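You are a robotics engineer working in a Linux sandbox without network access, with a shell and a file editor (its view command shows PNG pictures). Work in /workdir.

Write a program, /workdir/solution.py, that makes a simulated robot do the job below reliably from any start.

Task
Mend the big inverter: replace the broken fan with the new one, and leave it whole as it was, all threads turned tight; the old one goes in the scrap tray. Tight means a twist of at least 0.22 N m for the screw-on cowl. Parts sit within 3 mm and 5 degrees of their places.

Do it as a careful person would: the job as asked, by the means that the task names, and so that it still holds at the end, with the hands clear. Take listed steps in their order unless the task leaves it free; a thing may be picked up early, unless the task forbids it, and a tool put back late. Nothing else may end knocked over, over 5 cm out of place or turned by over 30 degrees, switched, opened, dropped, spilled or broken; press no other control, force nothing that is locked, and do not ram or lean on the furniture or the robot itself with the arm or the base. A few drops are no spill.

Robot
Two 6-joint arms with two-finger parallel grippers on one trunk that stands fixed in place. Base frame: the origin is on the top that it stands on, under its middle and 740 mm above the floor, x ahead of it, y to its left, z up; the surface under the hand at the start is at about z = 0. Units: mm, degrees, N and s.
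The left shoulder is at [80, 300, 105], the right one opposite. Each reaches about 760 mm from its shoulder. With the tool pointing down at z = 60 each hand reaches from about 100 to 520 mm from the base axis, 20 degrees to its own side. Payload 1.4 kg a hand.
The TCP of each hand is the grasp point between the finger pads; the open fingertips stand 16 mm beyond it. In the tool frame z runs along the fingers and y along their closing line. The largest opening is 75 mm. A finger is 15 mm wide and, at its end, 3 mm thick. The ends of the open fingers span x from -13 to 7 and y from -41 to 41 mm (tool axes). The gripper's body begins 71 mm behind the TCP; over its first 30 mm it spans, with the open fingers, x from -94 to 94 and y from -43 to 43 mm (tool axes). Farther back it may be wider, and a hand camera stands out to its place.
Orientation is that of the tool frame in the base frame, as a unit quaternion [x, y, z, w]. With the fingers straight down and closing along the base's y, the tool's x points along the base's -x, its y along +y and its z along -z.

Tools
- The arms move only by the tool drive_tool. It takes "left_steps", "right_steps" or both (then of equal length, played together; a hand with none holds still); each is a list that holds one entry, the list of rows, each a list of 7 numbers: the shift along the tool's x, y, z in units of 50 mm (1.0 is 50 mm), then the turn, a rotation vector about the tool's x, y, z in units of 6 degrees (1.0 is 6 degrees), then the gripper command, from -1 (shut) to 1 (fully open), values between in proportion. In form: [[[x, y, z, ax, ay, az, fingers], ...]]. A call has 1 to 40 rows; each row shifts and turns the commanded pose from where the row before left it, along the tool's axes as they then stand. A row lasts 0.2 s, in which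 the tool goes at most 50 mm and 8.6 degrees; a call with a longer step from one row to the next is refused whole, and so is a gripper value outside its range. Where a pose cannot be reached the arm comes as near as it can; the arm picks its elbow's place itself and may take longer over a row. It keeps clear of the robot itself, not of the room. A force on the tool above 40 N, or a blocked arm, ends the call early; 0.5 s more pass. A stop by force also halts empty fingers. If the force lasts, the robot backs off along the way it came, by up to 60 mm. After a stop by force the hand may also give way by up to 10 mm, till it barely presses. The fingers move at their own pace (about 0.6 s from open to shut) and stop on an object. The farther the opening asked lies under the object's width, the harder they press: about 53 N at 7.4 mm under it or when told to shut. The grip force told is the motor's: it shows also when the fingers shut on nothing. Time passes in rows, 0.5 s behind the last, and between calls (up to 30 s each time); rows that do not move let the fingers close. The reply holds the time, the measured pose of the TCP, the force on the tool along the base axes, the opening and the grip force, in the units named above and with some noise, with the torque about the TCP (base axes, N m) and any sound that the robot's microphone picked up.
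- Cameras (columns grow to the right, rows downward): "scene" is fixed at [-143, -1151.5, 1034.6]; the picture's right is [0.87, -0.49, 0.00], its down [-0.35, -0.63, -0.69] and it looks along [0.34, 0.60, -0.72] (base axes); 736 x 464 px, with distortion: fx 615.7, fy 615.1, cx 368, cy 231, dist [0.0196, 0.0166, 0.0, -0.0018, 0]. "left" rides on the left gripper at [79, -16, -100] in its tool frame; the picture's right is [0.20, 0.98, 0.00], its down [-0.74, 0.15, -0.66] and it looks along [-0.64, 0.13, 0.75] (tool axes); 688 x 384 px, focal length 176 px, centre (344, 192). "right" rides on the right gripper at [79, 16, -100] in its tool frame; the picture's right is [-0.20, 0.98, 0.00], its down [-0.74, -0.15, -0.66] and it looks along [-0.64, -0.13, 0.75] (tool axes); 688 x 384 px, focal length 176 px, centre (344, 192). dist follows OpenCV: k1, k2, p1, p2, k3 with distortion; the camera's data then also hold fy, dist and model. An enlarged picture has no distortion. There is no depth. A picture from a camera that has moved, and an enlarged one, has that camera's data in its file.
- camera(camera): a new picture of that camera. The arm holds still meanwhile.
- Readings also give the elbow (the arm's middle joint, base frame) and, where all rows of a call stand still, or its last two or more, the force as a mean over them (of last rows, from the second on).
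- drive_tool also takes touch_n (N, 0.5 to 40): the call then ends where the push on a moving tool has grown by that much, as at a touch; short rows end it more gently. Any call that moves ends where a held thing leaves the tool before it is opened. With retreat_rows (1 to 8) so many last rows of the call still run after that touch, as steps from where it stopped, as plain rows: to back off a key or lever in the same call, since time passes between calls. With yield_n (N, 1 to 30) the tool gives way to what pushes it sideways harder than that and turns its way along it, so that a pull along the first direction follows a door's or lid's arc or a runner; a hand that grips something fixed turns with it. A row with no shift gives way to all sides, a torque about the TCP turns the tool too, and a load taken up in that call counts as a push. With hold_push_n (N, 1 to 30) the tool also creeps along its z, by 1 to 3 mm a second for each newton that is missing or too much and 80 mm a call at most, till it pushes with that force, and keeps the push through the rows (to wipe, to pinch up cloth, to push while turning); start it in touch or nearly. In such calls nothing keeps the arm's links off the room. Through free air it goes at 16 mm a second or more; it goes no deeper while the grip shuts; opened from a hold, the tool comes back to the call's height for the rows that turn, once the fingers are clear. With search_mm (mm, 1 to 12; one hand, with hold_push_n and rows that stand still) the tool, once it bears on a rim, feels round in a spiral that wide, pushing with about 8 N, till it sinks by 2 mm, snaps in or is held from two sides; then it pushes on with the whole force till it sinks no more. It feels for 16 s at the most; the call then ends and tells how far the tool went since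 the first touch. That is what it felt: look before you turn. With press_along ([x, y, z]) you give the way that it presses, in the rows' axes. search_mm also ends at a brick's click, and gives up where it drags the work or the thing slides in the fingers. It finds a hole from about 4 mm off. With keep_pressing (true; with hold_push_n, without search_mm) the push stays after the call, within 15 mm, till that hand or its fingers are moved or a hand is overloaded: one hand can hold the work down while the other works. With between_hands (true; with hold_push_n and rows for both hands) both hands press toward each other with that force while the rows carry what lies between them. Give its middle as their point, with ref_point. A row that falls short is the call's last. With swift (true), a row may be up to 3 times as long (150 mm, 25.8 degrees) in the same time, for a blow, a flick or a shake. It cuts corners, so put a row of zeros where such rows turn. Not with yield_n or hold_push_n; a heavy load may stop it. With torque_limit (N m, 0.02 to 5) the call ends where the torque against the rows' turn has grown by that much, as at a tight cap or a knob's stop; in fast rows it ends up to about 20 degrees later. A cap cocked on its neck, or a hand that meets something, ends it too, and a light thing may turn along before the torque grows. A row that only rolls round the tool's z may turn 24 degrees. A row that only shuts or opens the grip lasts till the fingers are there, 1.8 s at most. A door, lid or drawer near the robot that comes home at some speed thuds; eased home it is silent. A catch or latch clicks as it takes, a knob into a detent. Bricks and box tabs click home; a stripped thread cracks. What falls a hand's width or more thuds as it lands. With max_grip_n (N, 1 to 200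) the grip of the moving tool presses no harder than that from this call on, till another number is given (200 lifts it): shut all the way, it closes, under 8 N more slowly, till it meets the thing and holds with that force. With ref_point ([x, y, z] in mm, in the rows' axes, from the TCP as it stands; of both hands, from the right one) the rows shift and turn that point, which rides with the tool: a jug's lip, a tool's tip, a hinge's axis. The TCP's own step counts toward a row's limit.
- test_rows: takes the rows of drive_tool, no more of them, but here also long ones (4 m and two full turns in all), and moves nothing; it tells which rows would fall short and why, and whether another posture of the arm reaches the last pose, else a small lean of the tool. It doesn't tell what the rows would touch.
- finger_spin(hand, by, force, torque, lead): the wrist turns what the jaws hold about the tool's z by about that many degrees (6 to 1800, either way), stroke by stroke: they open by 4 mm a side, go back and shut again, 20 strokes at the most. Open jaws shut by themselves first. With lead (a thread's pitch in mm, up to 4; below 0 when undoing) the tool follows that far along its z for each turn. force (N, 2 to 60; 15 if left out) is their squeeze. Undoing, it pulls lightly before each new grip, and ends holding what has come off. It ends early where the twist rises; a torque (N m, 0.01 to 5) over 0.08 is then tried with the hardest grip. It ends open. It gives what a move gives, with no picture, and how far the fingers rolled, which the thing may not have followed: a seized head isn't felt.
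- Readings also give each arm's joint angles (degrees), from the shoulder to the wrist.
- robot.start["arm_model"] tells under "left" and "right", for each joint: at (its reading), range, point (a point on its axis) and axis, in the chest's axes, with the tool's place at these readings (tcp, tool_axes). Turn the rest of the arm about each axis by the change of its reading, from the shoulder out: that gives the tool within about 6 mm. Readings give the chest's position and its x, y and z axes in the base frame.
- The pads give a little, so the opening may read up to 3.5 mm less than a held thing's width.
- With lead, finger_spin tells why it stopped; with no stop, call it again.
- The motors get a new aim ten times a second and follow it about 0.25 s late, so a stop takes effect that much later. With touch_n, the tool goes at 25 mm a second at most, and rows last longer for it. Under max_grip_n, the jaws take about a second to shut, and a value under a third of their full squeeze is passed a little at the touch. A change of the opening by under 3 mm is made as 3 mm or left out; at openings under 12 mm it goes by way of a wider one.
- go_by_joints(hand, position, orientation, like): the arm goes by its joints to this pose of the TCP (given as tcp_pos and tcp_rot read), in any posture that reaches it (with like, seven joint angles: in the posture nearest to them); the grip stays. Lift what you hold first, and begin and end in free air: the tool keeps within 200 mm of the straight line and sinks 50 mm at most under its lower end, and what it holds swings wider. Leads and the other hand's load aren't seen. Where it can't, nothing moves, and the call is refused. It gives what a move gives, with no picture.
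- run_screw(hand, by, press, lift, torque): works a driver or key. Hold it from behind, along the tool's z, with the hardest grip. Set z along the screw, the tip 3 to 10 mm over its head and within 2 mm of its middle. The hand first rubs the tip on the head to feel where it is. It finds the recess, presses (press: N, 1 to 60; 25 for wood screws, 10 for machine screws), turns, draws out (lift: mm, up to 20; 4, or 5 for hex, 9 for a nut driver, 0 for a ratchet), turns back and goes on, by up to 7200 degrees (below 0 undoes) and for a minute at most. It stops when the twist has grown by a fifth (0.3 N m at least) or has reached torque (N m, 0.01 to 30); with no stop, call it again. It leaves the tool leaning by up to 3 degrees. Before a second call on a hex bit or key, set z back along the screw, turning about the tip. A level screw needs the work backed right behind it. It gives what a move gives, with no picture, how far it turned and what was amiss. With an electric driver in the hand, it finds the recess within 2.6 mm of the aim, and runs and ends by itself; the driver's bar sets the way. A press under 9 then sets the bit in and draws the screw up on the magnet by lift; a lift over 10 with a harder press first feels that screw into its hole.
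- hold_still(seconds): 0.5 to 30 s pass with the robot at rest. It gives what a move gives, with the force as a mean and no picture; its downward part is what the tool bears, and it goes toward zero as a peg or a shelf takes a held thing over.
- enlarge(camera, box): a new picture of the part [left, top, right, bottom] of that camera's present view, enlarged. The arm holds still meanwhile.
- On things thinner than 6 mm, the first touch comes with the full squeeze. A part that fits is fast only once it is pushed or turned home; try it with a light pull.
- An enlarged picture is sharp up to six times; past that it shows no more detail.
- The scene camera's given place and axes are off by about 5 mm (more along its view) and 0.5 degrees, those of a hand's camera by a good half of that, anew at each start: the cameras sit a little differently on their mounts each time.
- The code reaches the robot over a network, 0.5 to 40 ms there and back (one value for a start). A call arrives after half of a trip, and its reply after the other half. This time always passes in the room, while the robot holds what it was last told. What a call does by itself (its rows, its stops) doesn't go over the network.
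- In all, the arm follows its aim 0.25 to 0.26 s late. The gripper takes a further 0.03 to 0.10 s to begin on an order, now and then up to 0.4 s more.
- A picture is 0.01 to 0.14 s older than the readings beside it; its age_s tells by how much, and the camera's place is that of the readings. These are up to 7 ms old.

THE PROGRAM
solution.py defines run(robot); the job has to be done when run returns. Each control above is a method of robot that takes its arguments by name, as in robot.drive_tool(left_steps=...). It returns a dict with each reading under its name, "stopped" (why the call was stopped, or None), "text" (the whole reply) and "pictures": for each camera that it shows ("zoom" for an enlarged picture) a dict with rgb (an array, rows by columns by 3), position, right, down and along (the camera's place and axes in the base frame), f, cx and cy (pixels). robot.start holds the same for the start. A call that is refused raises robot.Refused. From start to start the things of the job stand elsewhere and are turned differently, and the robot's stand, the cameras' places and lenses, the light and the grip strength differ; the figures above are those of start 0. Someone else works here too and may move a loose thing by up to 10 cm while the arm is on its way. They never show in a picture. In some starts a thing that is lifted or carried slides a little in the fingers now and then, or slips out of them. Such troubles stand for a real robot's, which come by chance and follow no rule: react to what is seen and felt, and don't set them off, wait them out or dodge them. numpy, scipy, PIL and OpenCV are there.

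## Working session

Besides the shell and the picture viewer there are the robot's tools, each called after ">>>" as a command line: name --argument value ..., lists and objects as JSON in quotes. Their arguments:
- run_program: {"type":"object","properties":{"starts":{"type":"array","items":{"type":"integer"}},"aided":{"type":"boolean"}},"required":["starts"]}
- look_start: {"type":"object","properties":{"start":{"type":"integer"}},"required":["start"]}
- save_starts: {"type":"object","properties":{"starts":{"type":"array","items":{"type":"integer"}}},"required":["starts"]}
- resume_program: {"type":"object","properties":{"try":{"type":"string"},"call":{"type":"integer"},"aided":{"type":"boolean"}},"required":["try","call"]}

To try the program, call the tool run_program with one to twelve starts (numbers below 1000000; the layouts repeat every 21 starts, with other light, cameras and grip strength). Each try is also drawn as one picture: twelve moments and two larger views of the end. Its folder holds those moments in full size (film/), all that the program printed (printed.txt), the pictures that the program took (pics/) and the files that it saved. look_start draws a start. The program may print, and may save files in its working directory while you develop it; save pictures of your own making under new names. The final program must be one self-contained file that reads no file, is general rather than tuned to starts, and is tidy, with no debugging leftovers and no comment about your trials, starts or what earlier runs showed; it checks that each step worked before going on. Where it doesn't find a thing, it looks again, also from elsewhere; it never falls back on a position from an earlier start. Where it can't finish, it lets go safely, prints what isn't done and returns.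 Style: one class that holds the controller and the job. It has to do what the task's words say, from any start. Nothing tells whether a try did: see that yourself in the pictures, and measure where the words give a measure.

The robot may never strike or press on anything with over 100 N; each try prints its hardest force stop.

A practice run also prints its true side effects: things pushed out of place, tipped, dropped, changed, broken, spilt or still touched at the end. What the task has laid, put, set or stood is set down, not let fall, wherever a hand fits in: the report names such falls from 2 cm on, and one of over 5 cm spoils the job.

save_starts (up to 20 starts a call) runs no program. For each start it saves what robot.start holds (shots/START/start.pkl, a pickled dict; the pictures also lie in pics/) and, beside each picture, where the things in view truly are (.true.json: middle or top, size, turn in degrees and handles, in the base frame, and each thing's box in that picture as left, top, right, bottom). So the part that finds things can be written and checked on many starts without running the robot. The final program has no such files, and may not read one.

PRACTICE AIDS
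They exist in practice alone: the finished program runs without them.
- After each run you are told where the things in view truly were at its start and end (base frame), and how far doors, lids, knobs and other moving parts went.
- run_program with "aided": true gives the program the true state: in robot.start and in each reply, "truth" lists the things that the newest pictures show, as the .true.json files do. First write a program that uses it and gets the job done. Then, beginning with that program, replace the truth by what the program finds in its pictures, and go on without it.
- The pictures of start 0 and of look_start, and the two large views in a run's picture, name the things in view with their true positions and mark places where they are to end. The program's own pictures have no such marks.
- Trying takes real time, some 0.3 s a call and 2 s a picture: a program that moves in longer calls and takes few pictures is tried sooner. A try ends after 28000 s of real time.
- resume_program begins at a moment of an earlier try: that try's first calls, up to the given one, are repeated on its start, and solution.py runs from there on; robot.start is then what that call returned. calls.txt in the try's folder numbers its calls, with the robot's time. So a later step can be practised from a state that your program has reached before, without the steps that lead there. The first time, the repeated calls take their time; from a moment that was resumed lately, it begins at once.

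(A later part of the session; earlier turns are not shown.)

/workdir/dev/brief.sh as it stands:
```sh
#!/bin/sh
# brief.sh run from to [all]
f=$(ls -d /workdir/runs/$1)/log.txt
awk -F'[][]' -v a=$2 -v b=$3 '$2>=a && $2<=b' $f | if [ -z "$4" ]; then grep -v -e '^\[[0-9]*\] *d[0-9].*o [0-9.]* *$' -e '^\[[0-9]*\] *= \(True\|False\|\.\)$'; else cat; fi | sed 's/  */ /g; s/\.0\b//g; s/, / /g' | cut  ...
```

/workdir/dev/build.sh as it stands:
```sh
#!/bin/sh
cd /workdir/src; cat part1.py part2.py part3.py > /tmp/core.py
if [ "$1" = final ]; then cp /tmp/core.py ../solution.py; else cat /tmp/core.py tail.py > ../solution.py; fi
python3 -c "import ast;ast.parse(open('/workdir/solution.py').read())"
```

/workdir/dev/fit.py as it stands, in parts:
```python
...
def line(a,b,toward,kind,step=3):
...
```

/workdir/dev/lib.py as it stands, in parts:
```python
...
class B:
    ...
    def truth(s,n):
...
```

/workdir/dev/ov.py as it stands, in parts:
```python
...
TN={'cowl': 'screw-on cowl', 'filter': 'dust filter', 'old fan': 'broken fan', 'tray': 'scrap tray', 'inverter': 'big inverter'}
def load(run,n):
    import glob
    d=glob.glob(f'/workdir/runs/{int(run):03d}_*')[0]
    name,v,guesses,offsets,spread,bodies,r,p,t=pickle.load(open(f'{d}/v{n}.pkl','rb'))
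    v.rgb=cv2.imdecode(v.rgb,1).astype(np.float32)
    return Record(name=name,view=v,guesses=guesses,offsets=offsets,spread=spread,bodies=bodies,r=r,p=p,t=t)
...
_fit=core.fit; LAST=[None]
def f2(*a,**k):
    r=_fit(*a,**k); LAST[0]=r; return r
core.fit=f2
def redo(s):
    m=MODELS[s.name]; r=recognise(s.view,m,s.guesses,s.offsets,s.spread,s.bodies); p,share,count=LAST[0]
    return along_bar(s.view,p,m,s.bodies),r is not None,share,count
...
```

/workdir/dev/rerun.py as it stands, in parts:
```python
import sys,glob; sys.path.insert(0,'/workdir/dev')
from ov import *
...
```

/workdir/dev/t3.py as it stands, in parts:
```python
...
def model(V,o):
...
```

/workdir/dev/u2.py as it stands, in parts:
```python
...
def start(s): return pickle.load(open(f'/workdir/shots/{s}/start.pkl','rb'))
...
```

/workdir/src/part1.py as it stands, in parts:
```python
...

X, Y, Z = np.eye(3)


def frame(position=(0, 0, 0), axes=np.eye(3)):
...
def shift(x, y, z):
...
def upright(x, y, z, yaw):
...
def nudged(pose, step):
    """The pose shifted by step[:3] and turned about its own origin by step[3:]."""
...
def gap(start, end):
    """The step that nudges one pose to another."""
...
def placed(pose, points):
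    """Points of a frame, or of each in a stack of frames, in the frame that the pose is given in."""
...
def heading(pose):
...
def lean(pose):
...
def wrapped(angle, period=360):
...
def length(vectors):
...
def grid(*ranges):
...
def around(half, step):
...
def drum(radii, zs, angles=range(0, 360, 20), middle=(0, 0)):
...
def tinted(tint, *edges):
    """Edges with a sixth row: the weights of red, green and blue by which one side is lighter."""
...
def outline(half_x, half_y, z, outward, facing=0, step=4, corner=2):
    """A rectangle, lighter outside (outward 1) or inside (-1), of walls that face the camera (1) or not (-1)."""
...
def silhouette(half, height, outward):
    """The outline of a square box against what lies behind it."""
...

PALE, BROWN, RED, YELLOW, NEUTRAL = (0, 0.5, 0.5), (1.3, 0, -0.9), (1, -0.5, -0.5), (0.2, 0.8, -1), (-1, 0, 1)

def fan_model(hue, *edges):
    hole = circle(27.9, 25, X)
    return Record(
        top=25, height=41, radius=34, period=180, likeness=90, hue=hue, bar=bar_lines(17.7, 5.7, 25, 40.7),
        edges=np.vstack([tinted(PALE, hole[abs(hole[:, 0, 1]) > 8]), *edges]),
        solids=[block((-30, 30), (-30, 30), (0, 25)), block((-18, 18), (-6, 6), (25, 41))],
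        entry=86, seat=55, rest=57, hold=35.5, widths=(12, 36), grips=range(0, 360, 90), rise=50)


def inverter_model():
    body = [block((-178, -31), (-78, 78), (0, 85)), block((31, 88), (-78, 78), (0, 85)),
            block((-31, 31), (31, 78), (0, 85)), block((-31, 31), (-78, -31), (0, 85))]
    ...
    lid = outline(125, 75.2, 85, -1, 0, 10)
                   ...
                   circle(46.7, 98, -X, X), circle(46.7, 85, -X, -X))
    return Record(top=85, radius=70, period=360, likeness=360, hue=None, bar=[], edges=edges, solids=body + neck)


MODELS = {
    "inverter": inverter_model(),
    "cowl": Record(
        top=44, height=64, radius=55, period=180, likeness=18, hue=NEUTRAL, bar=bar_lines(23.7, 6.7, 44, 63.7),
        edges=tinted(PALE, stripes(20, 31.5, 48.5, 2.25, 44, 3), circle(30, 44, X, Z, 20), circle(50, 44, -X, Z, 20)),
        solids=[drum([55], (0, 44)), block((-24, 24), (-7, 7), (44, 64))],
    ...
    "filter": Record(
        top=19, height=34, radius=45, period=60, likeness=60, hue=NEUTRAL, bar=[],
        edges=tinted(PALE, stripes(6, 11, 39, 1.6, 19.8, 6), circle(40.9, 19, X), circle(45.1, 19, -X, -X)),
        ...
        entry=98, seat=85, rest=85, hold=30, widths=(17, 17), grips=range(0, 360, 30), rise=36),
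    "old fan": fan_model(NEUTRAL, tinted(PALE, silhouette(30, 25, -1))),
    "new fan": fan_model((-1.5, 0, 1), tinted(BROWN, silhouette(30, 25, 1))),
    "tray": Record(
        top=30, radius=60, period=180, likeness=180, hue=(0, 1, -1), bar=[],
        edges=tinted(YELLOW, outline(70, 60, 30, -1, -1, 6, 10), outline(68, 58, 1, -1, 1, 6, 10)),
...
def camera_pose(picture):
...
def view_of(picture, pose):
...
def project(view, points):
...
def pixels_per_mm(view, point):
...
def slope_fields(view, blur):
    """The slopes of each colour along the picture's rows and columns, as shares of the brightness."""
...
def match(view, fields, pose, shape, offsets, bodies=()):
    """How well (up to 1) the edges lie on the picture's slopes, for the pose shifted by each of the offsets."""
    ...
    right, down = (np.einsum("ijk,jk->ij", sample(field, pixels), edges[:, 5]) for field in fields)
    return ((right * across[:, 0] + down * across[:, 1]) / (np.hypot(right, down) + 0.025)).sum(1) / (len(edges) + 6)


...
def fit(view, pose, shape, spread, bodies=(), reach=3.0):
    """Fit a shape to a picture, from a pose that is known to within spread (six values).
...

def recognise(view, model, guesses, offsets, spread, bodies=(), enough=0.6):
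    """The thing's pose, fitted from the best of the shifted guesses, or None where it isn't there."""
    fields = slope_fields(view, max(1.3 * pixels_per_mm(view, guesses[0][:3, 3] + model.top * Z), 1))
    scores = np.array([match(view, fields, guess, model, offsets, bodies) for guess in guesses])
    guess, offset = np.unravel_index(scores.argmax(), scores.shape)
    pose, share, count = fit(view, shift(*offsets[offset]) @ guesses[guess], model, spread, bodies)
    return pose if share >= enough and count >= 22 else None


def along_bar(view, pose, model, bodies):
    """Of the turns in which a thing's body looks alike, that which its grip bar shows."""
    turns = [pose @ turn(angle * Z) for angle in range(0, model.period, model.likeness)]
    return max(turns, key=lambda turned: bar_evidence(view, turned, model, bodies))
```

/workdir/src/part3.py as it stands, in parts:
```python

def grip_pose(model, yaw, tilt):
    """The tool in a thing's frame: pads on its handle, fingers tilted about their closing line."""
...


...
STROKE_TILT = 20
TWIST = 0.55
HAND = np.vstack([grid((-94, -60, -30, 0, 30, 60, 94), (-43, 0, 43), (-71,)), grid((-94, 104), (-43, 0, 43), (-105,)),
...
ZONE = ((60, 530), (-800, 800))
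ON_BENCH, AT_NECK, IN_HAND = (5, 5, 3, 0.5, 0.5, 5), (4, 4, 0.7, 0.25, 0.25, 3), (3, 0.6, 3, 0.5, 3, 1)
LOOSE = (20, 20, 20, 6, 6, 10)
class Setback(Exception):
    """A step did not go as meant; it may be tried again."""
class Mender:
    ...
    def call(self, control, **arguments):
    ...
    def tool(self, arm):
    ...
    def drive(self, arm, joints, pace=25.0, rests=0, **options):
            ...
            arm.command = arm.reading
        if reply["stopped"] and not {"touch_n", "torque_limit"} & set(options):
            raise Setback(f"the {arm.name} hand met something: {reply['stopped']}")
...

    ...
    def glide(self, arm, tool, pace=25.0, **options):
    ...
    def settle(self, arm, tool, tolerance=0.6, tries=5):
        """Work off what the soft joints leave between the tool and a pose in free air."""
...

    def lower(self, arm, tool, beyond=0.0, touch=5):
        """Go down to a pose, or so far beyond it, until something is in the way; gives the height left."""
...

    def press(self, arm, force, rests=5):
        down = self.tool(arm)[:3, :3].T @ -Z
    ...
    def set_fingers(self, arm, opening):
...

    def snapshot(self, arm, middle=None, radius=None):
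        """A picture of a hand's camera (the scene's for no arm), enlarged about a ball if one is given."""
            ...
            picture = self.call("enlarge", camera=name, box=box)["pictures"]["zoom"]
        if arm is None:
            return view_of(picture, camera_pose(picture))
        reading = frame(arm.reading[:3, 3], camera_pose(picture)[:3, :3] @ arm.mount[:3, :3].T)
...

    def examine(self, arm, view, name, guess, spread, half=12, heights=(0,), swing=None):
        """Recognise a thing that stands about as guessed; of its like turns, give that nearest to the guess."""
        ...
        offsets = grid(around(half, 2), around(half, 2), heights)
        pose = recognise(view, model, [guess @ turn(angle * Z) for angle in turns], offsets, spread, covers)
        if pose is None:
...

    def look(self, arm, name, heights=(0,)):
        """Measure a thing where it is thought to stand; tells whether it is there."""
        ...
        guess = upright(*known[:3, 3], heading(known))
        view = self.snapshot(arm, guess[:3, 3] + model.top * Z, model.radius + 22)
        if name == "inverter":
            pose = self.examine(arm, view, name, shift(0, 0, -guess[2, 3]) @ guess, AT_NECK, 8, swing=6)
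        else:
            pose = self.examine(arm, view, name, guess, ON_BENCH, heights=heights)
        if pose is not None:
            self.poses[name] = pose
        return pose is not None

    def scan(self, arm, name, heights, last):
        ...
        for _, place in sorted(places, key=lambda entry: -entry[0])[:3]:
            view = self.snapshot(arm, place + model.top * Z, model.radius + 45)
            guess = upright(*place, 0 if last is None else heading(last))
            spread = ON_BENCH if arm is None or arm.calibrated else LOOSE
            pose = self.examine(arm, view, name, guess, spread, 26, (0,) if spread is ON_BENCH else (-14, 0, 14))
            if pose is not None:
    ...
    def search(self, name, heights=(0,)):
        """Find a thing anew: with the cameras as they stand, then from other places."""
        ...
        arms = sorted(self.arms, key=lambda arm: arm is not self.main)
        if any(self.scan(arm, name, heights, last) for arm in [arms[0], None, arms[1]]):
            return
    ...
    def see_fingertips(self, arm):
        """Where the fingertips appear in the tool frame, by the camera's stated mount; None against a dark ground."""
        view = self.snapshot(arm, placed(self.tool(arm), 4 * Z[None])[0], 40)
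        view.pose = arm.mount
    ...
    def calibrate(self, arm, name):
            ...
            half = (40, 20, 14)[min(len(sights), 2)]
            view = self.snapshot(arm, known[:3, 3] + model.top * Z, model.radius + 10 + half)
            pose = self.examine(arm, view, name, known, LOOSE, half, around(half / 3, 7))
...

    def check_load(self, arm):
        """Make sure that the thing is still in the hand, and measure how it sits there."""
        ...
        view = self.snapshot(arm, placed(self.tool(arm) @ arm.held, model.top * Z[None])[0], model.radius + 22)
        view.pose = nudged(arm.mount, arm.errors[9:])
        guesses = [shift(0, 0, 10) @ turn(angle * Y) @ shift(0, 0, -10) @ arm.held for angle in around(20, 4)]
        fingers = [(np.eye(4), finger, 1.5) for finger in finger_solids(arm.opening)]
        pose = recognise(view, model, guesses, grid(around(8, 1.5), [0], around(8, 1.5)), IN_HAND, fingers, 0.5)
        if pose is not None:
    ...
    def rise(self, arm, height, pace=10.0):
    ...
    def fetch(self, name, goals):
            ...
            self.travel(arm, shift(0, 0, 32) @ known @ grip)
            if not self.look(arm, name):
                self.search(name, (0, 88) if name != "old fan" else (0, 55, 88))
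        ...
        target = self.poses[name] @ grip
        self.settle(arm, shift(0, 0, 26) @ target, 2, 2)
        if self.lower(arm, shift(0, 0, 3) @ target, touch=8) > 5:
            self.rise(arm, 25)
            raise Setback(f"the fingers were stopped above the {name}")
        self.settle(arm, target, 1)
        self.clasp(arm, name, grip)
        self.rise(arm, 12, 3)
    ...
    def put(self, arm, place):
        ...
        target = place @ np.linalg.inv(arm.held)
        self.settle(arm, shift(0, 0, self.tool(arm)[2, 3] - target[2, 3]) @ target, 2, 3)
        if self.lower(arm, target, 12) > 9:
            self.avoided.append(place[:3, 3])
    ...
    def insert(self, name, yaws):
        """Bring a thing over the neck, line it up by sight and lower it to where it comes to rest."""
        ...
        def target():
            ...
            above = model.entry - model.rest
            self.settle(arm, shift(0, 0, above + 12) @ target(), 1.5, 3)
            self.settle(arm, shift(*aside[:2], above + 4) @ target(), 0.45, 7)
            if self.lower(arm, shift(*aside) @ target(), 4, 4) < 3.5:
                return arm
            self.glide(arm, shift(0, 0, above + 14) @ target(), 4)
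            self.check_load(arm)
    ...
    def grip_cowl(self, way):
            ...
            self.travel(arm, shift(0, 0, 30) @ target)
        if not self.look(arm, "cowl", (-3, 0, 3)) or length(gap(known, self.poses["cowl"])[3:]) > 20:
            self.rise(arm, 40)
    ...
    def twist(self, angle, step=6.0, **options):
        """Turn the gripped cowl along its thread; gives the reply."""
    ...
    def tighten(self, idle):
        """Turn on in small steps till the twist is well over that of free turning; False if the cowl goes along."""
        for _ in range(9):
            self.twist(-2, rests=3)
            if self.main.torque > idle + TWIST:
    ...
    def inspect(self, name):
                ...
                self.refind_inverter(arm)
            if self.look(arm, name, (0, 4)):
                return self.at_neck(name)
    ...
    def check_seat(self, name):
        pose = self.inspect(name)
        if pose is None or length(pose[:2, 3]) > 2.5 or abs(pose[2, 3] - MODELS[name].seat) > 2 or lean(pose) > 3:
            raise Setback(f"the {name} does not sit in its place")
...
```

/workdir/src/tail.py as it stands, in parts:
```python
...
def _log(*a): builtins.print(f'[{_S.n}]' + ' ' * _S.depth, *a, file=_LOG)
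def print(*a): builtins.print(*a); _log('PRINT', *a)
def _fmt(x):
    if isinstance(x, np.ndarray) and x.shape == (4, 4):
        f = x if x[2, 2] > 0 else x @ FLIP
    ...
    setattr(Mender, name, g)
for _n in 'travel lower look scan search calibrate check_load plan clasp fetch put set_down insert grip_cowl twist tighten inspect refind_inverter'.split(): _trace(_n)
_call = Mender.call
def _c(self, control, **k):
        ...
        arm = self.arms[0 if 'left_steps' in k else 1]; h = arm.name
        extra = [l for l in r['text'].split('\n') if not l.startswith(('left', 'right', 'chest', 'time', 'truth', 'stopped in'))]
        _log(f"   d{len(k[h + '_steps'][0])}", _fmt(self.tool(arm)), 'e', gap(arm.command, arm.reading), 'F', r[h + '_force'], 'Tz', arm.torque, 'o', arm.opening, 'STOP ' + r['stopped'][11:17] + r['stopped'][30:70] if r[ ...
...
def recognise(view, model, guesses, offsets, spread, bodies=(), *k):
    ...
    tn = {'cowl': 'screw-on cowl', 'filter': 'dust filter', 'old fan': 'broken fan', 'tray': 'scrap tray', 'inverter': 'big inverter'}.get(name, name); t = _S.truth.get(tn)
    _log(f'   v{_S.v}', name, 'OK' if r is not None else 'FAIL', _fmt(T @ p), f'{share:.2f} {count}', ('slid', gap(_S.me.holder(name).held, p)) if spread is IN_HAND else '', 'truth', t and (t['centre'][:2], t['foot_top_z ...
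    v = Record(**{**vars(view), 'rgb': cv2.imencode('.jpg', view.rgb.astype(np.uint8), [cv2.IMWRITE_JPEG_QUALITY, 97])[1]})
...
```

```bash
cd /workdir; dev/brief.sh 020_start1 229 244 all | sed 's/stopped in//; s/the force on the tool changed by.*//' | cut -c1-170; dev/brief.sh 020_start1 133 137 all | cut -c1-170; grep -h heard runs/020_start*/log.txt | sed 's/.*\[.heard/heard/' | sort | uniq -c
```

```text
[229] d1 <142.8 125.4 51.3 y44.1 l10.1> e [ 0.2 0.5 -0.2 0.1 0. -0.2] F [0.8 1.4 3.2] Tz -0.02 o 11.2 
[230] d4 <143.4 128.3 59.7 y44 l10.6> e [ 1.1 2.8 -3.7 0.6 -0.1 -0.1] F [-1.3 -5.6 -3.1] Tz -0.01 o 11.2 
[231] d6 <145.7 131.9 99.4 y43.7 l11.5> e [ 2.3 3.6 -2.5 1. -0.2 -0.3] F [-2.8 -7.6 -3] Tz -0.07 o 11.2 
[231] check_load right
[232] d1 <145.5 129.9 99.2 y43.7 l11> e [ 2. 1.5 -2.6 0.5 -0. -0.2] F [-0.7 -2.4 -0.7] Tz -0.03 o 11.2 
[233] v44 new fan OK <146.6 132.5 54 y44.1 l1.9> 0.86 75 ('slid' array([-0.3 0.3 0.1 -0.  -0.7 -0.1])) truth ([150 133] 47 -137 1)
[233] travel right <317.2 -223.4 153 y70.5 l9.6>
[234] d4 <148.4 131.8 145.8 y42.9 l14.7> e [ 2.8 1.9 -7.2 0.1 0.1 -0.4] F [0.1 0.9 -2.7] Tz -0.01 o 11.2 
[235] d22 <263.7 11.1 158 y52.9 l10.3> e [-47. 233.2 4. 0.1 -3.1 -17.7] F [0.4 0.5 -0.1] Tz 0.01 o 0 STOP row 12: the held thing left the tool; the comm 
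[235] PRINT Setback: the right hand met something:  row 12 (right hand): the held thing left the tool; the commanded pose is now the measured one.
[235] insert new fan ((0 0) (180 0))
[235] travel right <317.2 -223.4 153 y70.5 l9.6>
[236] d11 <313.6 -225 158.4 y68.8 l8.6> e [-3.6 -1.6 0.6 -0.9 0.4 -1.7] F [3.7 0.6 2.3] Tz -0.03 o 0 
[237] d1 <314.3 -225.5 153 y69.9 l8.8> e [-2.9 -2.1 0.2 -0.7 0.5 -0.6] F [3.1 1.7 1.7] Tz -0.03 o 0 
[238] d1 <317.3 -223.3 152.9 y70.4 l9.7> e [-0. 0.5 -0. -0.1 -0.1 -0.1] F [-0.5 -0.1 0.8] Tz -0.06 o 0 
[238] check_load right
[239] d1 <317.7 -223.2 152.9 y70.5 l9.7> e [ 0.4 0.6 -0. 0. -0.1 0. ] F [-0.7 0.7 -0.1] Tz -0.05 o 0 
[239] search new fan (0 88)
[239] scan right new fan (0 88) <318 -221.6 107.7 y70.6 l0.4>
[241] v45 new fan FAIL <307.8 -236.5 86.9 y70.4 l0.1> 0.42 41 truth ([261 41] 0 -127 0)
[242] v46 new fan OK <257.8 43.3 0.7 y143.7 l0.2> 0.84 76 truth ([261 41] 0 -127 0)
[242] = True
[242] PRINT Setback: the new fan slipped out of the hand.
[242] insert new fan ((0 0) (180 0))
[242] fetch new fan .
[242] plan new fan ((<317.4 -221.9 57.7 y-109.3 l0.2> 0) (<317.4 -221.9 57.7 y70.7 l0.2> 0))
[242] = (right <-1.7 0 45.3 y0 l10> None)
[243] d1 <318.5 -222.9 152.9 y70.6 l10> e [ 1.1 0.9 -0.1 0.3 -0.2 0.1] F [-2.7 -1.3 -2.5] Tz -0.03 o 29 
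[243] travel right <256.8 41.7 78 y53.7 l10.1>
[244] d14 <256.2 43.9 157.2 y54.9 l11.8> e [-2.1 3.1 4.1 1.6 -0.6 1.4] F [-3.2 -6.6 -3.2] Tz 0.07 o 29 
[133] d16 <315.2 -224.8 157 y61.3 l20.1> e [ 0.4 -0.8 -0.5 0. -0.3 -1.3] F [-4.4 0.3 0.6] Tz -0.02 o 47.2 
[133] = .
[134] d7 <317 -223.7 170.2 y62.5 l20.8> e [ 1.7 1.3 -1. 0.4 -0.7 1.1] F [-2.2 -0.6 -4] Tz 0.03 o 47.2 
[135] d4 <319.7 -222.8 198.5 y63 l21.6> e [ 2.5 1.8 0.2 0.3 -1.1 0.4] F [-3.3 -1.2 -3.9] Tz -0.04 o 47.2 
[135] check_load right
[136] d1 <318.2 -223.1 198.1 y62.9 l21.4> e [ 0.9 1.5 -0.2 0.3 -0.8 0.3] F [-4 -0.4 -5.5] Tz 0 o 47.2 
[137] v25 cowl OK <318.9 -221.4 125.1 y151.6 l0.6> 0.81 98 ('slid' array([ 5.7 1.9 6.  -1.2 1.8 1.3])) truth ([319 -220] 124 -29 1)
[137] set_down right .
[137] travel right <153.6 -99.3 98 y61.4 l22>
      4 heard: pop']
      3 heard: snap']
```

```bash
cd /workdir; sed -i 's#glob.glob(f./workdir/runs/{int(run):03d}_\*.)\[0\]#rundir(run)#; s#^def load(run,n):#def rundir(run):\n    import glob\n    a,_,b=run.partition(".")\n    return glob.glob(f"/workdir/runs/{int(a):03d}_start{b or chr(42)}")[0]\ndef load(run,n):#' dev/ov.py dev/rerun.py; python3 dev/ov.py 20.0:59 20.1:41 20.3:41 20.1:49 20.2:36 20.2:37
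```

```text
(no output)
```

View /workdir/pics/a.png

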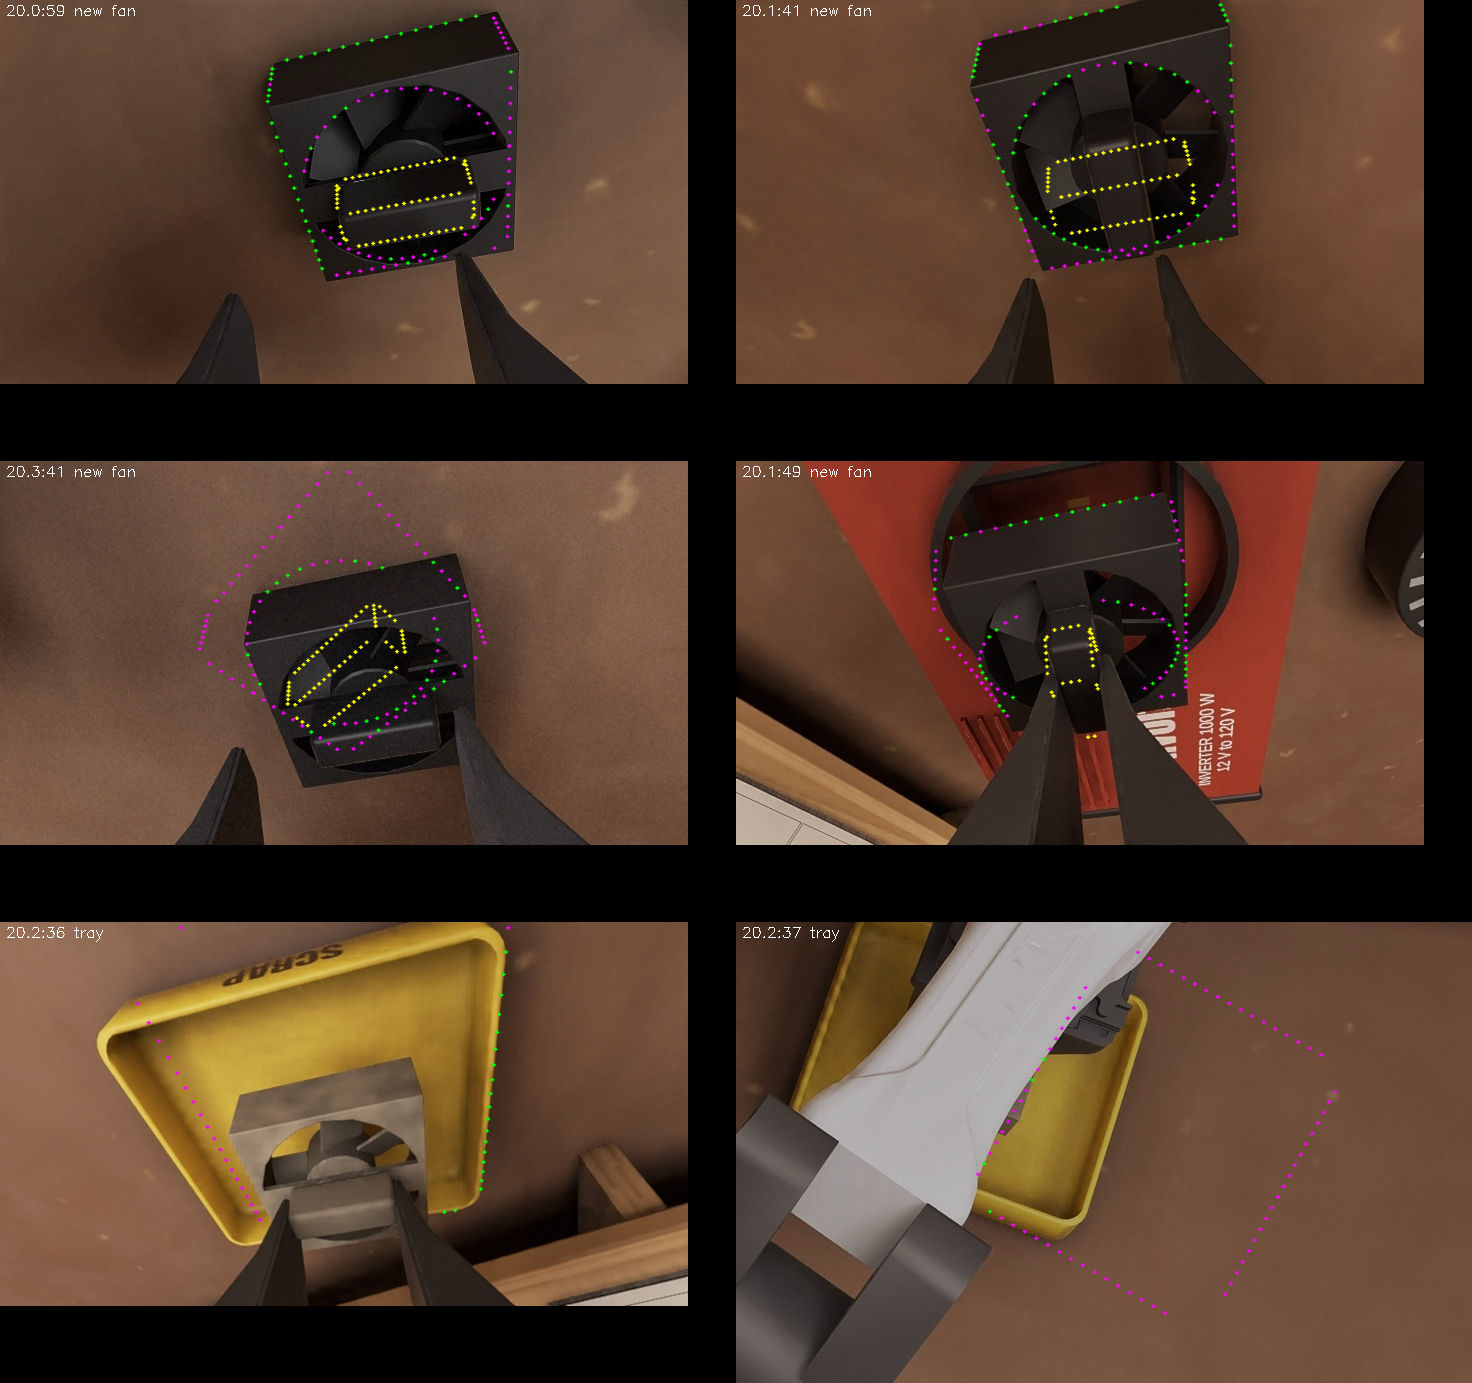

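```bash
cd /workdir; dev/brief.sh 020_start0 488 547 all | grep -v -e look -e ' = ' -e clasp -e 'twist -2'| sed 's/stopped in//; s/the force on the tool changed by.*//; s/ e \[[^]]*\]//; s/truth.*\] //' | cut -c1-130; for s in 1 3; do dev/brief.sh 020_start$s 400 999 all | grep -A1 -e 'twist -[0-9][0-9]' -e 'twist -2$' | grep Tz | sed 's/.*Tz \([-0-9.]*\) o [0-9.]*/\1/' | cut -c1-30| tr '\n' ' '; echo; done
```

```text
[488] d25 <264.9 -357.5 153 y28.3 l19.5> F [-1.9 1.6 -2] Tz -0.06 o 75.1 
[489] d1 <266.8 -357.6 154.5 y31.8 l20.5> F [-0.7 1.2 -3.7] Tz -0.03 o 75.1 
[490] v91 cowl OK <269 -355 87.9 y-148.2 l0.1> 0.93 124 87 31 0)
[491] d1 <266.4 -356.7 153.8 y32.3 l20.6> F [1.4 -0.9 0.9] Tz -0.04 o 75.1 
[492] d1 <266 -356.6 153.6 y32.3 l20.3> F [-3.5 1.9 -0.5] Tz -0.11 o 13.3 
[492] twist -93.05 5
[493] d19 <266.5 -352.2 151.7 y-58.1 l20.6> F [-2.4 -0.1 11.4] Tz 0.09 o 13.3 
[494] d5 <266.6 -352.2 152.1 y-59.7 l20.5> F [-3.5 0.3 0.5] Tz 0.1 o 13.3 
[495] d1 <266.1 -352 151.1 y-59.9 l20.4> F [0.6 -0.4 1.2] Tz 0.06 o 74.8 
[495] grip_cowl -1
[496] d1 <266 -351.9 151.1 y-59.9 l20.4> F [0.4 -0.2 1] Tz 0.02 o 74.8 
[497] d26 <265.3 -354.3 152.7 y30 l20> F [-2.5 2.3 -2.3] Tz -0.07 o 74.8 
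[498] d1 <266.5 -356.2 153.2 y32.5 l20.2> F [-1.7 1.1 -1.9] Tz -0.06 o 74.8 
[499] v92 cowl OK <268.7 -355.6 86.8 y121.1 l0.1> 0.91 107 86 -60 0)
[500] d1 <266.2 -357.2 153.1 y32.3 l20.1> F [1.4 -0.3 1.1] Tz 0.07 o 74.8 
[501] d1 <264.6 -356.9 151.4 y31.4 l19.9> F [2.3 -0.9 2.7] Tz 0.06 o 74.8 
[502] d1 <264.2 -356.4 151.2 y30.8 l20.4> F [1.9 -1.5 2.5] Tz 0.07 o 74.8 
[503] d1 <265.7 -357.4 150.8 y30.6 l20.1> F [-2.3 0 -1.7] Tz 0.01 o 74.8 
[504] d1 <265 -357.3 150.6 y30.4 l20> F [-2.6 1.7 0.1] Tz -0.01 o 47.3 
[504] twist -91.31 5
[505] d19 <264.2 -355 150.1 y-9.7 l20> F [-0.9 0.5 0.5] Tz -0.21 o 47.3 STOP row 10: the torque grew by the amount asked; t 
[506] d5 <264.2 -354.5 149.8 y-9.6 l20.1> F [2.8 -1.1 9.2] Tz -0.15 o 47.3 
[506] tighten 0.08
[507] d4 <264.1 -354.7 149.8 y-9.8 l20.2> F [2.7 -1.4 8.2] Tz 0.05 o 47.3 
[508] d4 <264.1 -354.6 149.8 y-10.1 l20.2> F [2.2 -4 9.4] Tz 0.36 o 47.3 
[509] d4 <264.2 -354.4 149.7 y-11.8 l20.3> F [0.7 -5 9.2] Tz 0.44 o 47.3 
[510] d4 <264.2 -354.2 149.9 y-13.8 l20.3> F [-0.9 -3.6 3.3] Tz 0.47 o 47.3 
[511] d4 <264.3 -353.9 149.7 y-16 l20.4> F [0 -4 7.3] Tz 0.44 o 47.3 
[512] d4 <264.5 -353.6 149.8 y-18.2 l20.5> F [-3.5 -6 2.2] Tz 0.38 o 47.3 
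[513] d4 <264.4 -353.6 149.7 y-18.9 l20.4> F [-2.2 -6.7 6.6] Tz 0.6 o 47.3 
[514] d4 <264.4 -353.7 149.6 y-19.2 l20.4> F [-1.1 -7 6.4] Tz 1 o 47.3 
[515] d1 <264.4 -353.1 148.5 y-23.5 l20.3> F [0 -1.8 1.9] Tz 0.05 o 75.1 
[516] d3 <267 -353.9 176.1 y-23.3 l21.1> F [-2.7 0.5 -3.5] Tz -0.02 o 75.1 
[516] inspect cowl
[516] travel right <269.4 -355.7 188 y-14.9 l12>
[517] d1 <268.9 -354.8 185.5 y-22.8 l21.5> F [-0.7 0.6 -3.4] Tz -0.06 o 75.1 
[518] d3 <272.4 -357.1 186 y-14.5 l12.8> F [-2.2 1.5 -4.3] Tz -0.07 o 75.1 
[519] d1 <267.6 -356.5 187.9 y-14.7 l11.7> F [-2.2 1.4 -3.4] Tz 0.01 o 75.1 
[520] v93 cowl OK <267.6 -353.9 86.7 y71.3 l0.4> 0.97 152 86 -109 0)
[520] PRINT Setback: the cowl does not sit in its place.
[520] grip_cowl -1
[521] d1 <267 -356.1 188.4 y-14.7 l11.4> F [-2.3 1.9 -3.4] Tz -0.04 o 75.1 
[521] travel right <264.7 -353.1 183.6 y-18.8 l19.7>
[522] d2 <256.6 -350.8 188.4 y-16.8 l17.3> F [1.7 -1.2 2.5] Tz 0.07 o 75.1 
[523] d2 <266.8 -354.4 188.9 y-19 l20.4> F [0.5 -0.6 1.7] Tz 0.08 o 75.1 
[524] d1 <267.3 -354.5 183.5 y-19.3 l20.2> F [2.1 -1.4 2.7] Tz 0.06 o 75.1 
[525] d1 <267.3 -353.2 184 y-18.9 l20.7> F [2 -1.5 3.3] Tz 0.05 o 75.1 
[526] d1 <266.1 -352.9 183.9 y-18.9 l20.2> F [-3.6 -0.5 -3.8] Tz 0.03 o 75.1 
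[527] v94 cowl OK <267.9 -354.5 86.2 y71.4 l0.3> 0.95 141 86 -109 0)
[528] d1 <261.2 -352.1 177.6 y-18.9 l18.9> F [0.9 0.9 1.5] Tz -0.07 o 75.1 
[529] d1 <264.6 -354.6 177 y-19.2 l19.5> F [0.8 1.3 2.6] Tz -0.08 o 75.1 
[529] lower right <265 -353.5 154.1 y-18.6 l19.7>
[530] d8 <265.6 -354.9 153.8 y-19 l19.4> F [2.8 -0.8 3] Tz -0.03 o 75.1 
[531] d1 <265.4 -354.7 150.5 y-18.6 l19.5> F [2.5 -0.9 2.4] Tz -0.06 o 75.1 
[532] d1 <264.8 -354.2 150.4 y-18.6 l19.6> F [2.7 -1.7 2.7] Tz -0.04 o 75.1 
[533] d1 <264.5 -354.2 150.4 y-18.6 l19.7> F [-0.6 0.7 -0.1] Tz -0.09 o 47.3 
[534] d6 <264.7 -354.2 150.1 y-18.6 l20.3> F [-4.7 2.4 3.5] Tz -0.09 o 47.3 
[534] twist -42.11 5
[535] d9 <264.5 -354.4 150 y-18.9 l20.4> F [0.7 2.3 0.6] Tz -0.07 o 47.3 STOP row 3 the torque grew by the amount asked; th 
[536] d5 <264.4 -354.3 149.9 y-19 l20.6> F [3.5 0.5 8.5] Tz -0.07 o 47.3 
[536] tighten -0.07
[537] d4 <264.6 -353.8 149.6 y-18.8 l20.6> F [2.6 -2.4 8.3] Tz 0.21 o 47.3 
[538] d4 <264.5 -353.8 149.6 y-18.8 l20.6> F [0.9 -3.9 9.4] Tz 0.54 o 47.3 
[539] d1 <264.3 -353.1 148.5 y-22 l20.4> F [0.1 -0.9 2.6] Tz 0.04 o 75.1 
[540] d3 <267 -353.2 175.4 y-22 l20.9> F [-1.5 1.3 -2.8] Tz -0.09 o 75.1 
[540] inspect cowl
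[540] travel right <269.4 -355.7 188 y-14.9 l12>
[541] d1 <268.7 -353.2 185.3 y-22.1 l21.1> F [-2.7 2.1 -2.9] Tz -0.04 o 75.1 
[542] d3 <272.9 -356.3 186.4 y-15.3 l12.6> F [-2.4 2.4 -2.8] Tz -0.03 o 75.1 
[543] d1 <267.8 -355.4 187 y-14.7 l11.6> F [0.2 0.9 -2.9] Tz -0.08 o 75.1 
[544] v95 cowl OK <267.7 -354.7 86.3 y71.3 l0.2> 0.98 153 86 -109 0)
[544] PRINT Done: screw the cowl on tight.
[544] travel right <275.1 -300.1 215 y0 l22>
[545] d2 <266.6 -355.4 213.4 y-14.4 l15.9> F [-0.2 -0.1 -1.6] Tz 0 o 75.1 
[546] d3 <268.9 -300.3 215.1 y0.7 l20.4> F [2.6 0.6 3.7] Tz -0.02 o 75.1 
[547] d1 <274.8 -298.7 215.1 y1 l22> F [3 -1.5 2.7] Tz 0.02 o 75.1 
0.1  0.07  0.08  0.1  -0.16 STOP row 8 the torque gr 0.18  0.45  0.47  0.46  0.72  
0.1  0.1  0.09  0.12  0.13  0.11  0.12  0.09  -0.24 STOP row 9 the torque gr 0.05  0.47  0.42  0.46  0.59  0.98  
```

```bash
cd /workdir
python3 - <<'E'
s=open('/workdir/src/part1.py').read()
def rep(a,b):
    global s
    assert s.count(a)>=1,a
    s=s.replace(a,b)
a=s.index('def recognise('); b=s.index('def along_bar')
s=s[:a]+'''def recognise(view, model, guesses, offsets, spread, bodies=(), enough=0.6):
    """The thing's pose, fitted from the likeliest of the shifted guesses, or None where it isn't there."""
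    fields = slope_fields(view, max(1.3 * pixels_per_mm(view, guesses[0][:3, 3] + model.top * Z), 1))
    scores = np.array([match(view, fields, guess, model, offsets, bodies) for guess in guesses])
    turns, fits = np.array([gap(guesses[0], guess)[3:] for guess in guesses]), []
    for _ in range(4):
        guess, offset = np.unravel_index(scores.argmax(), scores.shape)
        pose = shift(*offsets[offset]) @ guesses[guess]
        for reach in (3, 2):
            pose, share, count = fit(view, pose, model, spread, bodies, reach)
        fits.append((share * count / (count + 6), share >= enough and count >= 22, pose))
        if share > 0.85 and count > 40:
            break
        scores[np.ix_(length(turns - turns[guess]) < 9, length(offsets - offsets[offset]) < 5)] = -1
    _, found, pose = max(fits, key=lambda entry: entry[0])
    return pose if found else None


'''+s[b:]
rep("(np.hypot(right, down) + 0.025)","(np.hypot(right, down) + SOFT)")
rep("X, Y, Z = np.eye(3)\n","X, Y, Z = np.eye(3)\nSOFT = 0.06\n")
rep("tinted(PALE, silhouette(30, 25, -1))","tinted(BLUE, silhouette(30, 25, -1))")
rep("tinted(BROWN, silhouette(30, 25, 1)))","tinted(BROWN, silhouette(30, 25, 1)), tinted(PALE, outline(30, 30, 24.6, -1, 1)))")
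rep("PALE, BROWN, RED, YELLOW, NEUTRAL = (0, 0.5, 0.5), (1.3, 0, -0.9), (1, -0.5, -0.5), (0.2, 0.8, -1), (-1, 0, 1)",
"PALE, BLUE, BROWN = (0, 0.5, 0.5), (0, 0, 1), (1.3, 0, -0.9)\nRED, YELLOW, NEUTRAL = (1, -0.5, -0.5), (0.2, 0.8, -1), (-1, 0, 1)")
open('/workdir/src/part1.py','w').write(s)
s=open('/workdir/dev/ov.py').read()
rep("r=_fit(*a,**k); LAST[0]=r; return r","r=_fit(*a,**k); LAST.append(r); return r")
rep("m=MODELS[s.name]; r=recognise(s.view,m,s.guesses,s.offsets,s.spread,s.bodies); p,share,count=LAST[0]",
    "m=MODELS[s.name]; LAST.clear(); hand=s.spread[1]<1; r=recognise(s.view,m,s.guesses,s.offsets,SPREAD(s),s.bodies,0.5 if hand else 0.6); p,share,count=max(LAST[1::2],key=lambda f:f[1]*f[2]/(f[2]+6))")
rep("def redo(s):","def SPREAD(s): return {(5,5,3,0.5,0.5,5):ON_BENCH}.get(tuple(s.spread),s.spread)\ndef redo(s):")
open('/workdir/dev/ov.py','w').write(s)
s=open('/workdir/src/part3.py').read()
rep("(5, 5, 3, 0.5, 0.5, 5)","(5, 5, 5, 0.7, 0.7, 5)")
open('/workdir/src/part3.py','w').write(s)
E
cat > dev/ev.py <<'E'
import sys,glob,os,time; sys.path.insert(0,'/workdir/dev')
os.environ['OMP_NUM_THREADS']='1'; os.environ['OPENBLAS_NUM_THREADS']='1'
from ov import *
from multiprocessing import Pool
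cv2.setNumThreads(1)
names=sys.argv[1].split(',')
for k,v in os.environ.items():
    if k.startswith('P_'): setattr(core,k[2:],eval(v))
def job(a):
    run,n=a; s=load(run,n); t=s.t
    if (s.name.replace(' ','') not in names and names!=['all']) or not t: return
    m=MODELS[s.name]; T=t.get('T',np.eye(4)); c=np.array([*t['centre'][:2],t['foot_top_z'][0]])
    if s.name=='inverter': c=c+upright(0,0,0,t['yaw'])[:3,0]*45
    loose=s.spread[0]>10
    near=length(((T@s.guesses[0])[:3,3]-c))<abs(s.offsets).max()+(25 if loose else 8)
    if not near and n%3: return
    p,ok,share,count=redo(s); p=T@p; d=p[:3,3]-c; yaw=wrapped(heading(p)-t['yaw'],m.period)
    right=length(d)<(35 if loose else 13) and abs(yaw)<(7 if loose else 4) and (loose or abs(lean(p)-t['tilt'])<3)
    kind=('good' if right else 'WRONG') if ok else ('MISS' if near else 'none')
    return s.name+('/hand' if s.spread[1]<1 else ''),kind,f'{run}:{n} {share:.2f}/{count} d{np.round(d).astype(int).tolist()} y{yaw:.0f} l{lean(p):.0f}'.replace(', ',','),share
jobs=[]
for r in sys.argv[2:]:
    for d in sorted(glob.glob(f'/workdir/runs/{int(r.split(".")[0]):03d}_start{r.partition(".")[2] or "*"}')):
        run=f'{int(r.split(".")[0])}.{d.split("start")[-1]}'
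        jobs+=[(run,n) for n in range(1,len(glob.glob(d+'/v*.pkl'))+1)]
t0=time.time()
with Pool(2) as P: res=[r for r in P.map(job,jobs,4) if r]
for name in sorted({r[0] for r in res}):
    R=[r for r in res if r[0]==name]; g=[r[3] for r in R if r[1]=='good']; no=[r[3] for r in R if r[1]=='none']
    print(name,'good',len(g),np.percentile(g,[0,10,50]).round(2) if g else '','none',len(no),round(max(no),2) if no else '')
    for k in ('WRONG','MISS'):
        L=[r[2] for r in R if r[1]==k]
        if L: print('   ',k,len(L),' | '.join(L[:8]))
print(round(time.time()-t0),'s')
E
dev/build.sh; python3 dev/ev.py all 20
```

```text
cowl good 95 [0.82 0.87 0.92] none 4 0.48
    WRONG 1 20.3:4 0.90/138 d[-12,-5,-7] y-0 l1
cowl/hand good 5 [0.87 0.87 0.93] none 0 
filter good 18 [0.9  0.9  0.92] none 0 
filter/hand good 23 [0.87 0.88 0.9 ] none 0 
inverter good 38 [0.68 0.78 0.86] none 0 
    MISS 1 20.3:68 0.59/29 d[4,4,1] y-0 l0
new fan good 11 [0.8  0.83 0.88] none 3 0.31
    WRONG 4 20.0:15 0.85/110 d[14,10,-5] y-0 l1 | 20.1:15 0.85/110 d[14,2,-3] y-1 l0 | 20.1:45 0.61/66 d[49,-275,83] y-73 l1 | 20.3:15 0.91/120 d[-5,1,-13] y-0 l0
    MISS 1 20.3:41 0.41/45 d[2,7,-7] y0 l0
new fan/hand good 3 [0.63 0.64 0.65] none 0 
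    WRONG 3 20.1:44 0.87/88 d[-4,-1,7] y-89 l2 | 20.1:48 0.89/90 d[-2,1,5] y-89 l1 | 20.1:49 0.66/67 d[0,0,1] y-90 l1
old fan good 13 [0.73 0.77 0.93] none 5 0.3
    MISS 2 20.0:44 0.45/40 d[2,-17,-5] y1 l0 | 20.0:47 0.54/41 d[10,4,-2] y1 l1
old fan/hand good 6 [0.84 0.84 0.86] none 0 
    WRONG 3 20.1:37 0.91/77 d[0,0,2] y-89 l1 | 20.3:37 0.79/69 d[3,4,2] y90 l1 | 20.3:38 0.79/69 d[3,3,4] y89 l0
tray good 15 [0.89 0.91 0.96] none 28 0.4
    WRONG 5 20.0:42 0.75/30 d[-14,30,5] y1 l1 | 20.2:64 0.73/22 d[2,12,-5] y90 l0 | 20.2:94 0.74/23 d[3,13,-5] y90 l0 | 20.2:114 0.77/23 d[3,12,-5] y90 l0 | 20.2:129 0.77/23 d[2,12,-5] y90 l0
    MISS 5 20.0:39 0.41/17 d[-10,1,0] y-89 l0 | 20.2:36 0.53/21 d[-2,12,-1] y90 l0 | 20.2:49 0.57/29 d[4,-1,0] y-0 l0 | 20.2:79 0.67/20 d[0,13,-2] y90 l0 | 20.2:96 0.54/26 d[14,8,-4] y90 l0
33 s
```

```bash
cd /workdir; python3 - <<'E'
s=open('/workdir/src/part3.py').read()
def rep(a,b):
    global s
    assert s.count(a)>=1,a
    s=s.replace(a,b)
def between(a,b,new):
    global s
    i=s.index(a); j=s.index(b,i); s=s[:i]+new+s[j:]
between("    def lower(","    def press(",'''    def lower(self, arm, tool, beyond=0.0, touch=6, step=3.0):
        """Go down to a pose, or so far beyond it, in short steps that keep to the line.

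        It ends where something is in the way, and gives the height that is left.
        """
        top = self.tool(arm)[2, 3] - tool[2, 3]
        for count, height in enumerate(np.linspace(top, -beyond, int(abs(top + beyond) / step) + 2)[1:]):
            before = self.tool(arm)[2, 3]
            arm.command = nudged(arm.command, 0.7 * gap(arm.command, arm.reading))
            reply = self.glide(arm, shift(0, 0, height) @ tool, step * 0.7, touch_n=touch if count else 18)
            if reply["stopped"] and before - self.tool(arm)[2, 3] < 1.2:
                break
        return self.tool(arm)[2, 3] - tool[2, 3]

''')
rep('''        if reply["stopped"] and not {"touch_n"''','''        if arm.load and arm.opening < 5:
            self.find_fallen(arm)
        if reply["stopped"] and not {"touch_n"''')
between("    def snapshot(","        if arm is None:\n            return view_of(picture, camera",'''    def snapshot(self, arm, points=None):
        """A picture of a hand's camera (the scene's for no arm), enlarged about the points if some are given."""
        name = arm.name if arm else "scene"
        if points is None:
            picture = self.call("camera", camera=name)["pictures"][name]
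        else:
            whole = self.robot.start["pictures"][name]
            eye = self.tool(arm) @ nudged(arm.mount, arm.errors[9:]) if arm else camera_pose(whole)
            size = np.array(whole["rgb"].shape[1::-1])
            pixels = np.clip(project(view_of(whole, eye), points), 0, size)
            half = size / 2 * np.clip((np.ptp(pixels, axis=0) / size).max(), 1 / 6, 0.99)
            centre = np.clip((pixels.min(0) + pixels.max(0)) / 2, half, size - half)
            box = np.r_[centre - half, centre + half].astype(int).tolist()
            picture = self.call("enlarge", camera=name, box=box)["pictures"]["zoom"]
''')
rep('''def grip_pose(''','''def surroundings(model, pose, margin):
    """Points round the part of a thing that is measured."""
    return placed(pose, drum([model.span + margin], (max(model.top - 30, 0), model.top + 5)).corners)


def grip_pose(''')
rep("self.snapshot(arm, guess[:3, 3] + model.top * Z, model.radius + 22)","self.snapshot(arm, surroundings(model, guess, 12))")
rep("def look(self, arm, name, heights=(0,)):","def look(self, arm, name):")
rep("pose = self.examine(arm, view, name, guess, ON_BENCH, heights=heights)","pose = self.examine(arm, view, name, guess, ON_BENCH, 14, (-5, 0, 5), 9 if name == \"tray\" else None)")
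rep("self.snapshot(arm, place + model.top * Z, model.radius + 45)","self.snapshot(arm, surroundings(model, frame(place), 30))")
between("            pose = self.examine(arm, view, name, guess, spread, 26","                self.poses[name] = pose\n                return True",'''            pose = self.examine(arm, view, name, guess, spread, 26, (0,) if spread is ON_BENCH else (-14, 0, 14), enough=0.66)
            if pose is not None:
                eye, middle = view.pose[:3, 3], pose[:3, 3] + model.top * Z
                middle = eye + (middle - eye) * (place[2] + model.top - eye[2]) / (middle[2] - eye[2])
                pose = upright(*middle[:2], place[2], heading(pose))
''')
rep("half=12, heights=(0,), swing=None):","half=12, heights=(0,), swing=None, enough=0.6):")
rep("offsets, spread, covers)","offsets, spread, covers, enough)")
rep("for arm in [arms[0], None, arms[1]]):","for arm in ([None, *arms] if last is None else [arms[0], None, arms[1]])):")
rep("self.snapshot(arm, placed(self.tool(arm), 4 * Z[None])[0], 40)","self.snapshot(arm, placed(self.tool(arm), grid((-30, 18), (-54, 54), (-10, 25))))")
rep("self.snapshot(arm, known[:3, 3] + model.top * Z, model.radius + 10 + half)","self.snapshot(arm, surroundings(model, known, half))")
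between("    def check_load(","        view.pose = nudged(arm.mount",'''    def find_fallen(self, arm):
        name, arm.load = arm.load, None
        last = self.tool(arm) @ arm.held
        self.poses[name] = upright(*last[:2, 3], 0, heading(last))
        self.set_fingers(arm, 75)
        self.rise(arm, max(190 - self.tool(arm)[2, 3], 15))
        self.search(name, (0, 88))
        raise Setback(f"the {name} slipped out of the hand")

    def check_load(self, arm):
        """Measure how the thing sits in the hand."""
        model = MODELS[arm.load]
        view = self.snapshot(arm, surroundings(model, self.tool(arm) @ arm.held, 8))
''')
rep("grid(around(8, 1.5), [0], around(8, 1.5))","grid(around(12, 1.5), [0], around(12, 1.5))")
rep("self.look(arm, \"cowl\", (-3, 0, 3))","self.look(arm, \"cowl\")")
rep("self.look(arm, name, (0, 4))","self.look(arm, name)")
rep("""        self.settle(arm, shift(0, 0, 26) @ target, 2, 2)
        if self.lower(arm, shift(0, 0, 3) @ target, touch=8) > 5:""","""        self.settle(arm, shift(0, 0, 28) @ target, 2.5, 2)
        if self.lower(arm, target, touch=9, step=6) > 5:""")
rep("        self.settle(arm, target, 1)\n","        self.settle(arm, target, 1.5, 3)\n")
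rep("""            self.settle(arm, shift(0, 0, 26) @ target, 2, 2)
            self.lower(arm, shift(0, 0, 3) @ target, touch=8)
        self.settle(arm, target, 0.9)""","""            self.lower(arm, target, touch=9, step=6)
        self.settle(arm, target, 1.2, 3)""")
rep("""        self.settle(arm, shift(0, 0, self.tool(arm)[2, 3] - target[2, 3]) @ target, 2, 3)
        if self.lower(arm, target, 12) > 9:""","""        self.settle(arm, shift(0, 0, self.tool(arm)[2, 3] - target[2, 3]) @ target, 3, 3)
        if self.lower(arm, target, 14, step=5) > 10:""")
rep("""            self.settle(arm, shift(0, 0, above + 12) @ target(), 1.5, 3)
            self.settle(arm, shift(*aside[:2], above + 4) @ target(), 0.45, 7)
            if self.lower(arm, shift(*aside) @ target(), 4, 4) < 3.5:
                return arm
            self.glide(arm, shift(0, 0, above + 14) @ target(), 4)""","""            self.settle(arm, shift(*aside[:2], above + 18) @ target(), 1.5, 3)
            if self.lower(arm, shift(*aside) @ target(), 5) < 3.5:
                return arm
            self.glide(arm, shift(0, 0, above + 18) @ target(), 4)""")
rep("length(pose[:2, 3]) > 2.5 or abs(pose[2, 3] - MODELS[name].seat) > 2 or","length(pose[:2, 3]) > 5 or abs(pose[2, 3] - MODELS[name].seat) > 3 or")
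rep("TWIST = 0.55","TWIST = 0.7")
rep("for _ in range(9):\n            self.twist(-2","for _ in range(12):\n            self.twist(-2")
open('/workdir/src/part3.py','w').write(s)
s=open('/workdir/src/part1.py').read()
rep("top=25, height=41, radius=34,","top=25, height=41, radius=34, span=42,")
rep("top=85, radius=70,","top=85, radius=70, span=62,")
rep("height=64, radius=55,","height=64, radius=55, span=55,")
rep("height=34, radius=45,","height=34, radius=45, span=45,")
rep("top=30, radius=60,","top=30, radius=60, span=90,")
open('/workdir/src/part1.py','w').write(s)
s=open('/workdir/src/tail.py').read()
rep("def print(*a): builtins.print(*a); _log('PRINT', *a)","def print(*a):\n    _log('PRINT', *a)\n    if not a[0].startswith('Done'): builtins.print(*a); _log('  TRUTH', [(n, t['centre'][:2], t['foot_top_z'][0], t['yaw'], t['tilt']) for n, t in _S.truth.items() if 'foot_top_z' in t and n != 'leaflet'])")
rep("refind_inverter'","refind_inverter find_fallen'")
open('/workdir/src/tail.py','w').write(s)
E
grep -n "rise=" src/part1.py | cut -c1-150; dev/build.sh
```

```text
151:        entry=86, seat=55, rest=57, hold=35.5, widths=(12, 36), grips=range(0, 360, 90), rise=50)
171:        entry=98, seat=86, rest=92, hold=55.5, widths=(14, 48), grips=range(0, 360, 90), rise=42),
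176:        entry=98, seat=85, rest=85, hold=30, widths=(17, 17), grips=range(0, 360, 30), rise=36),
```

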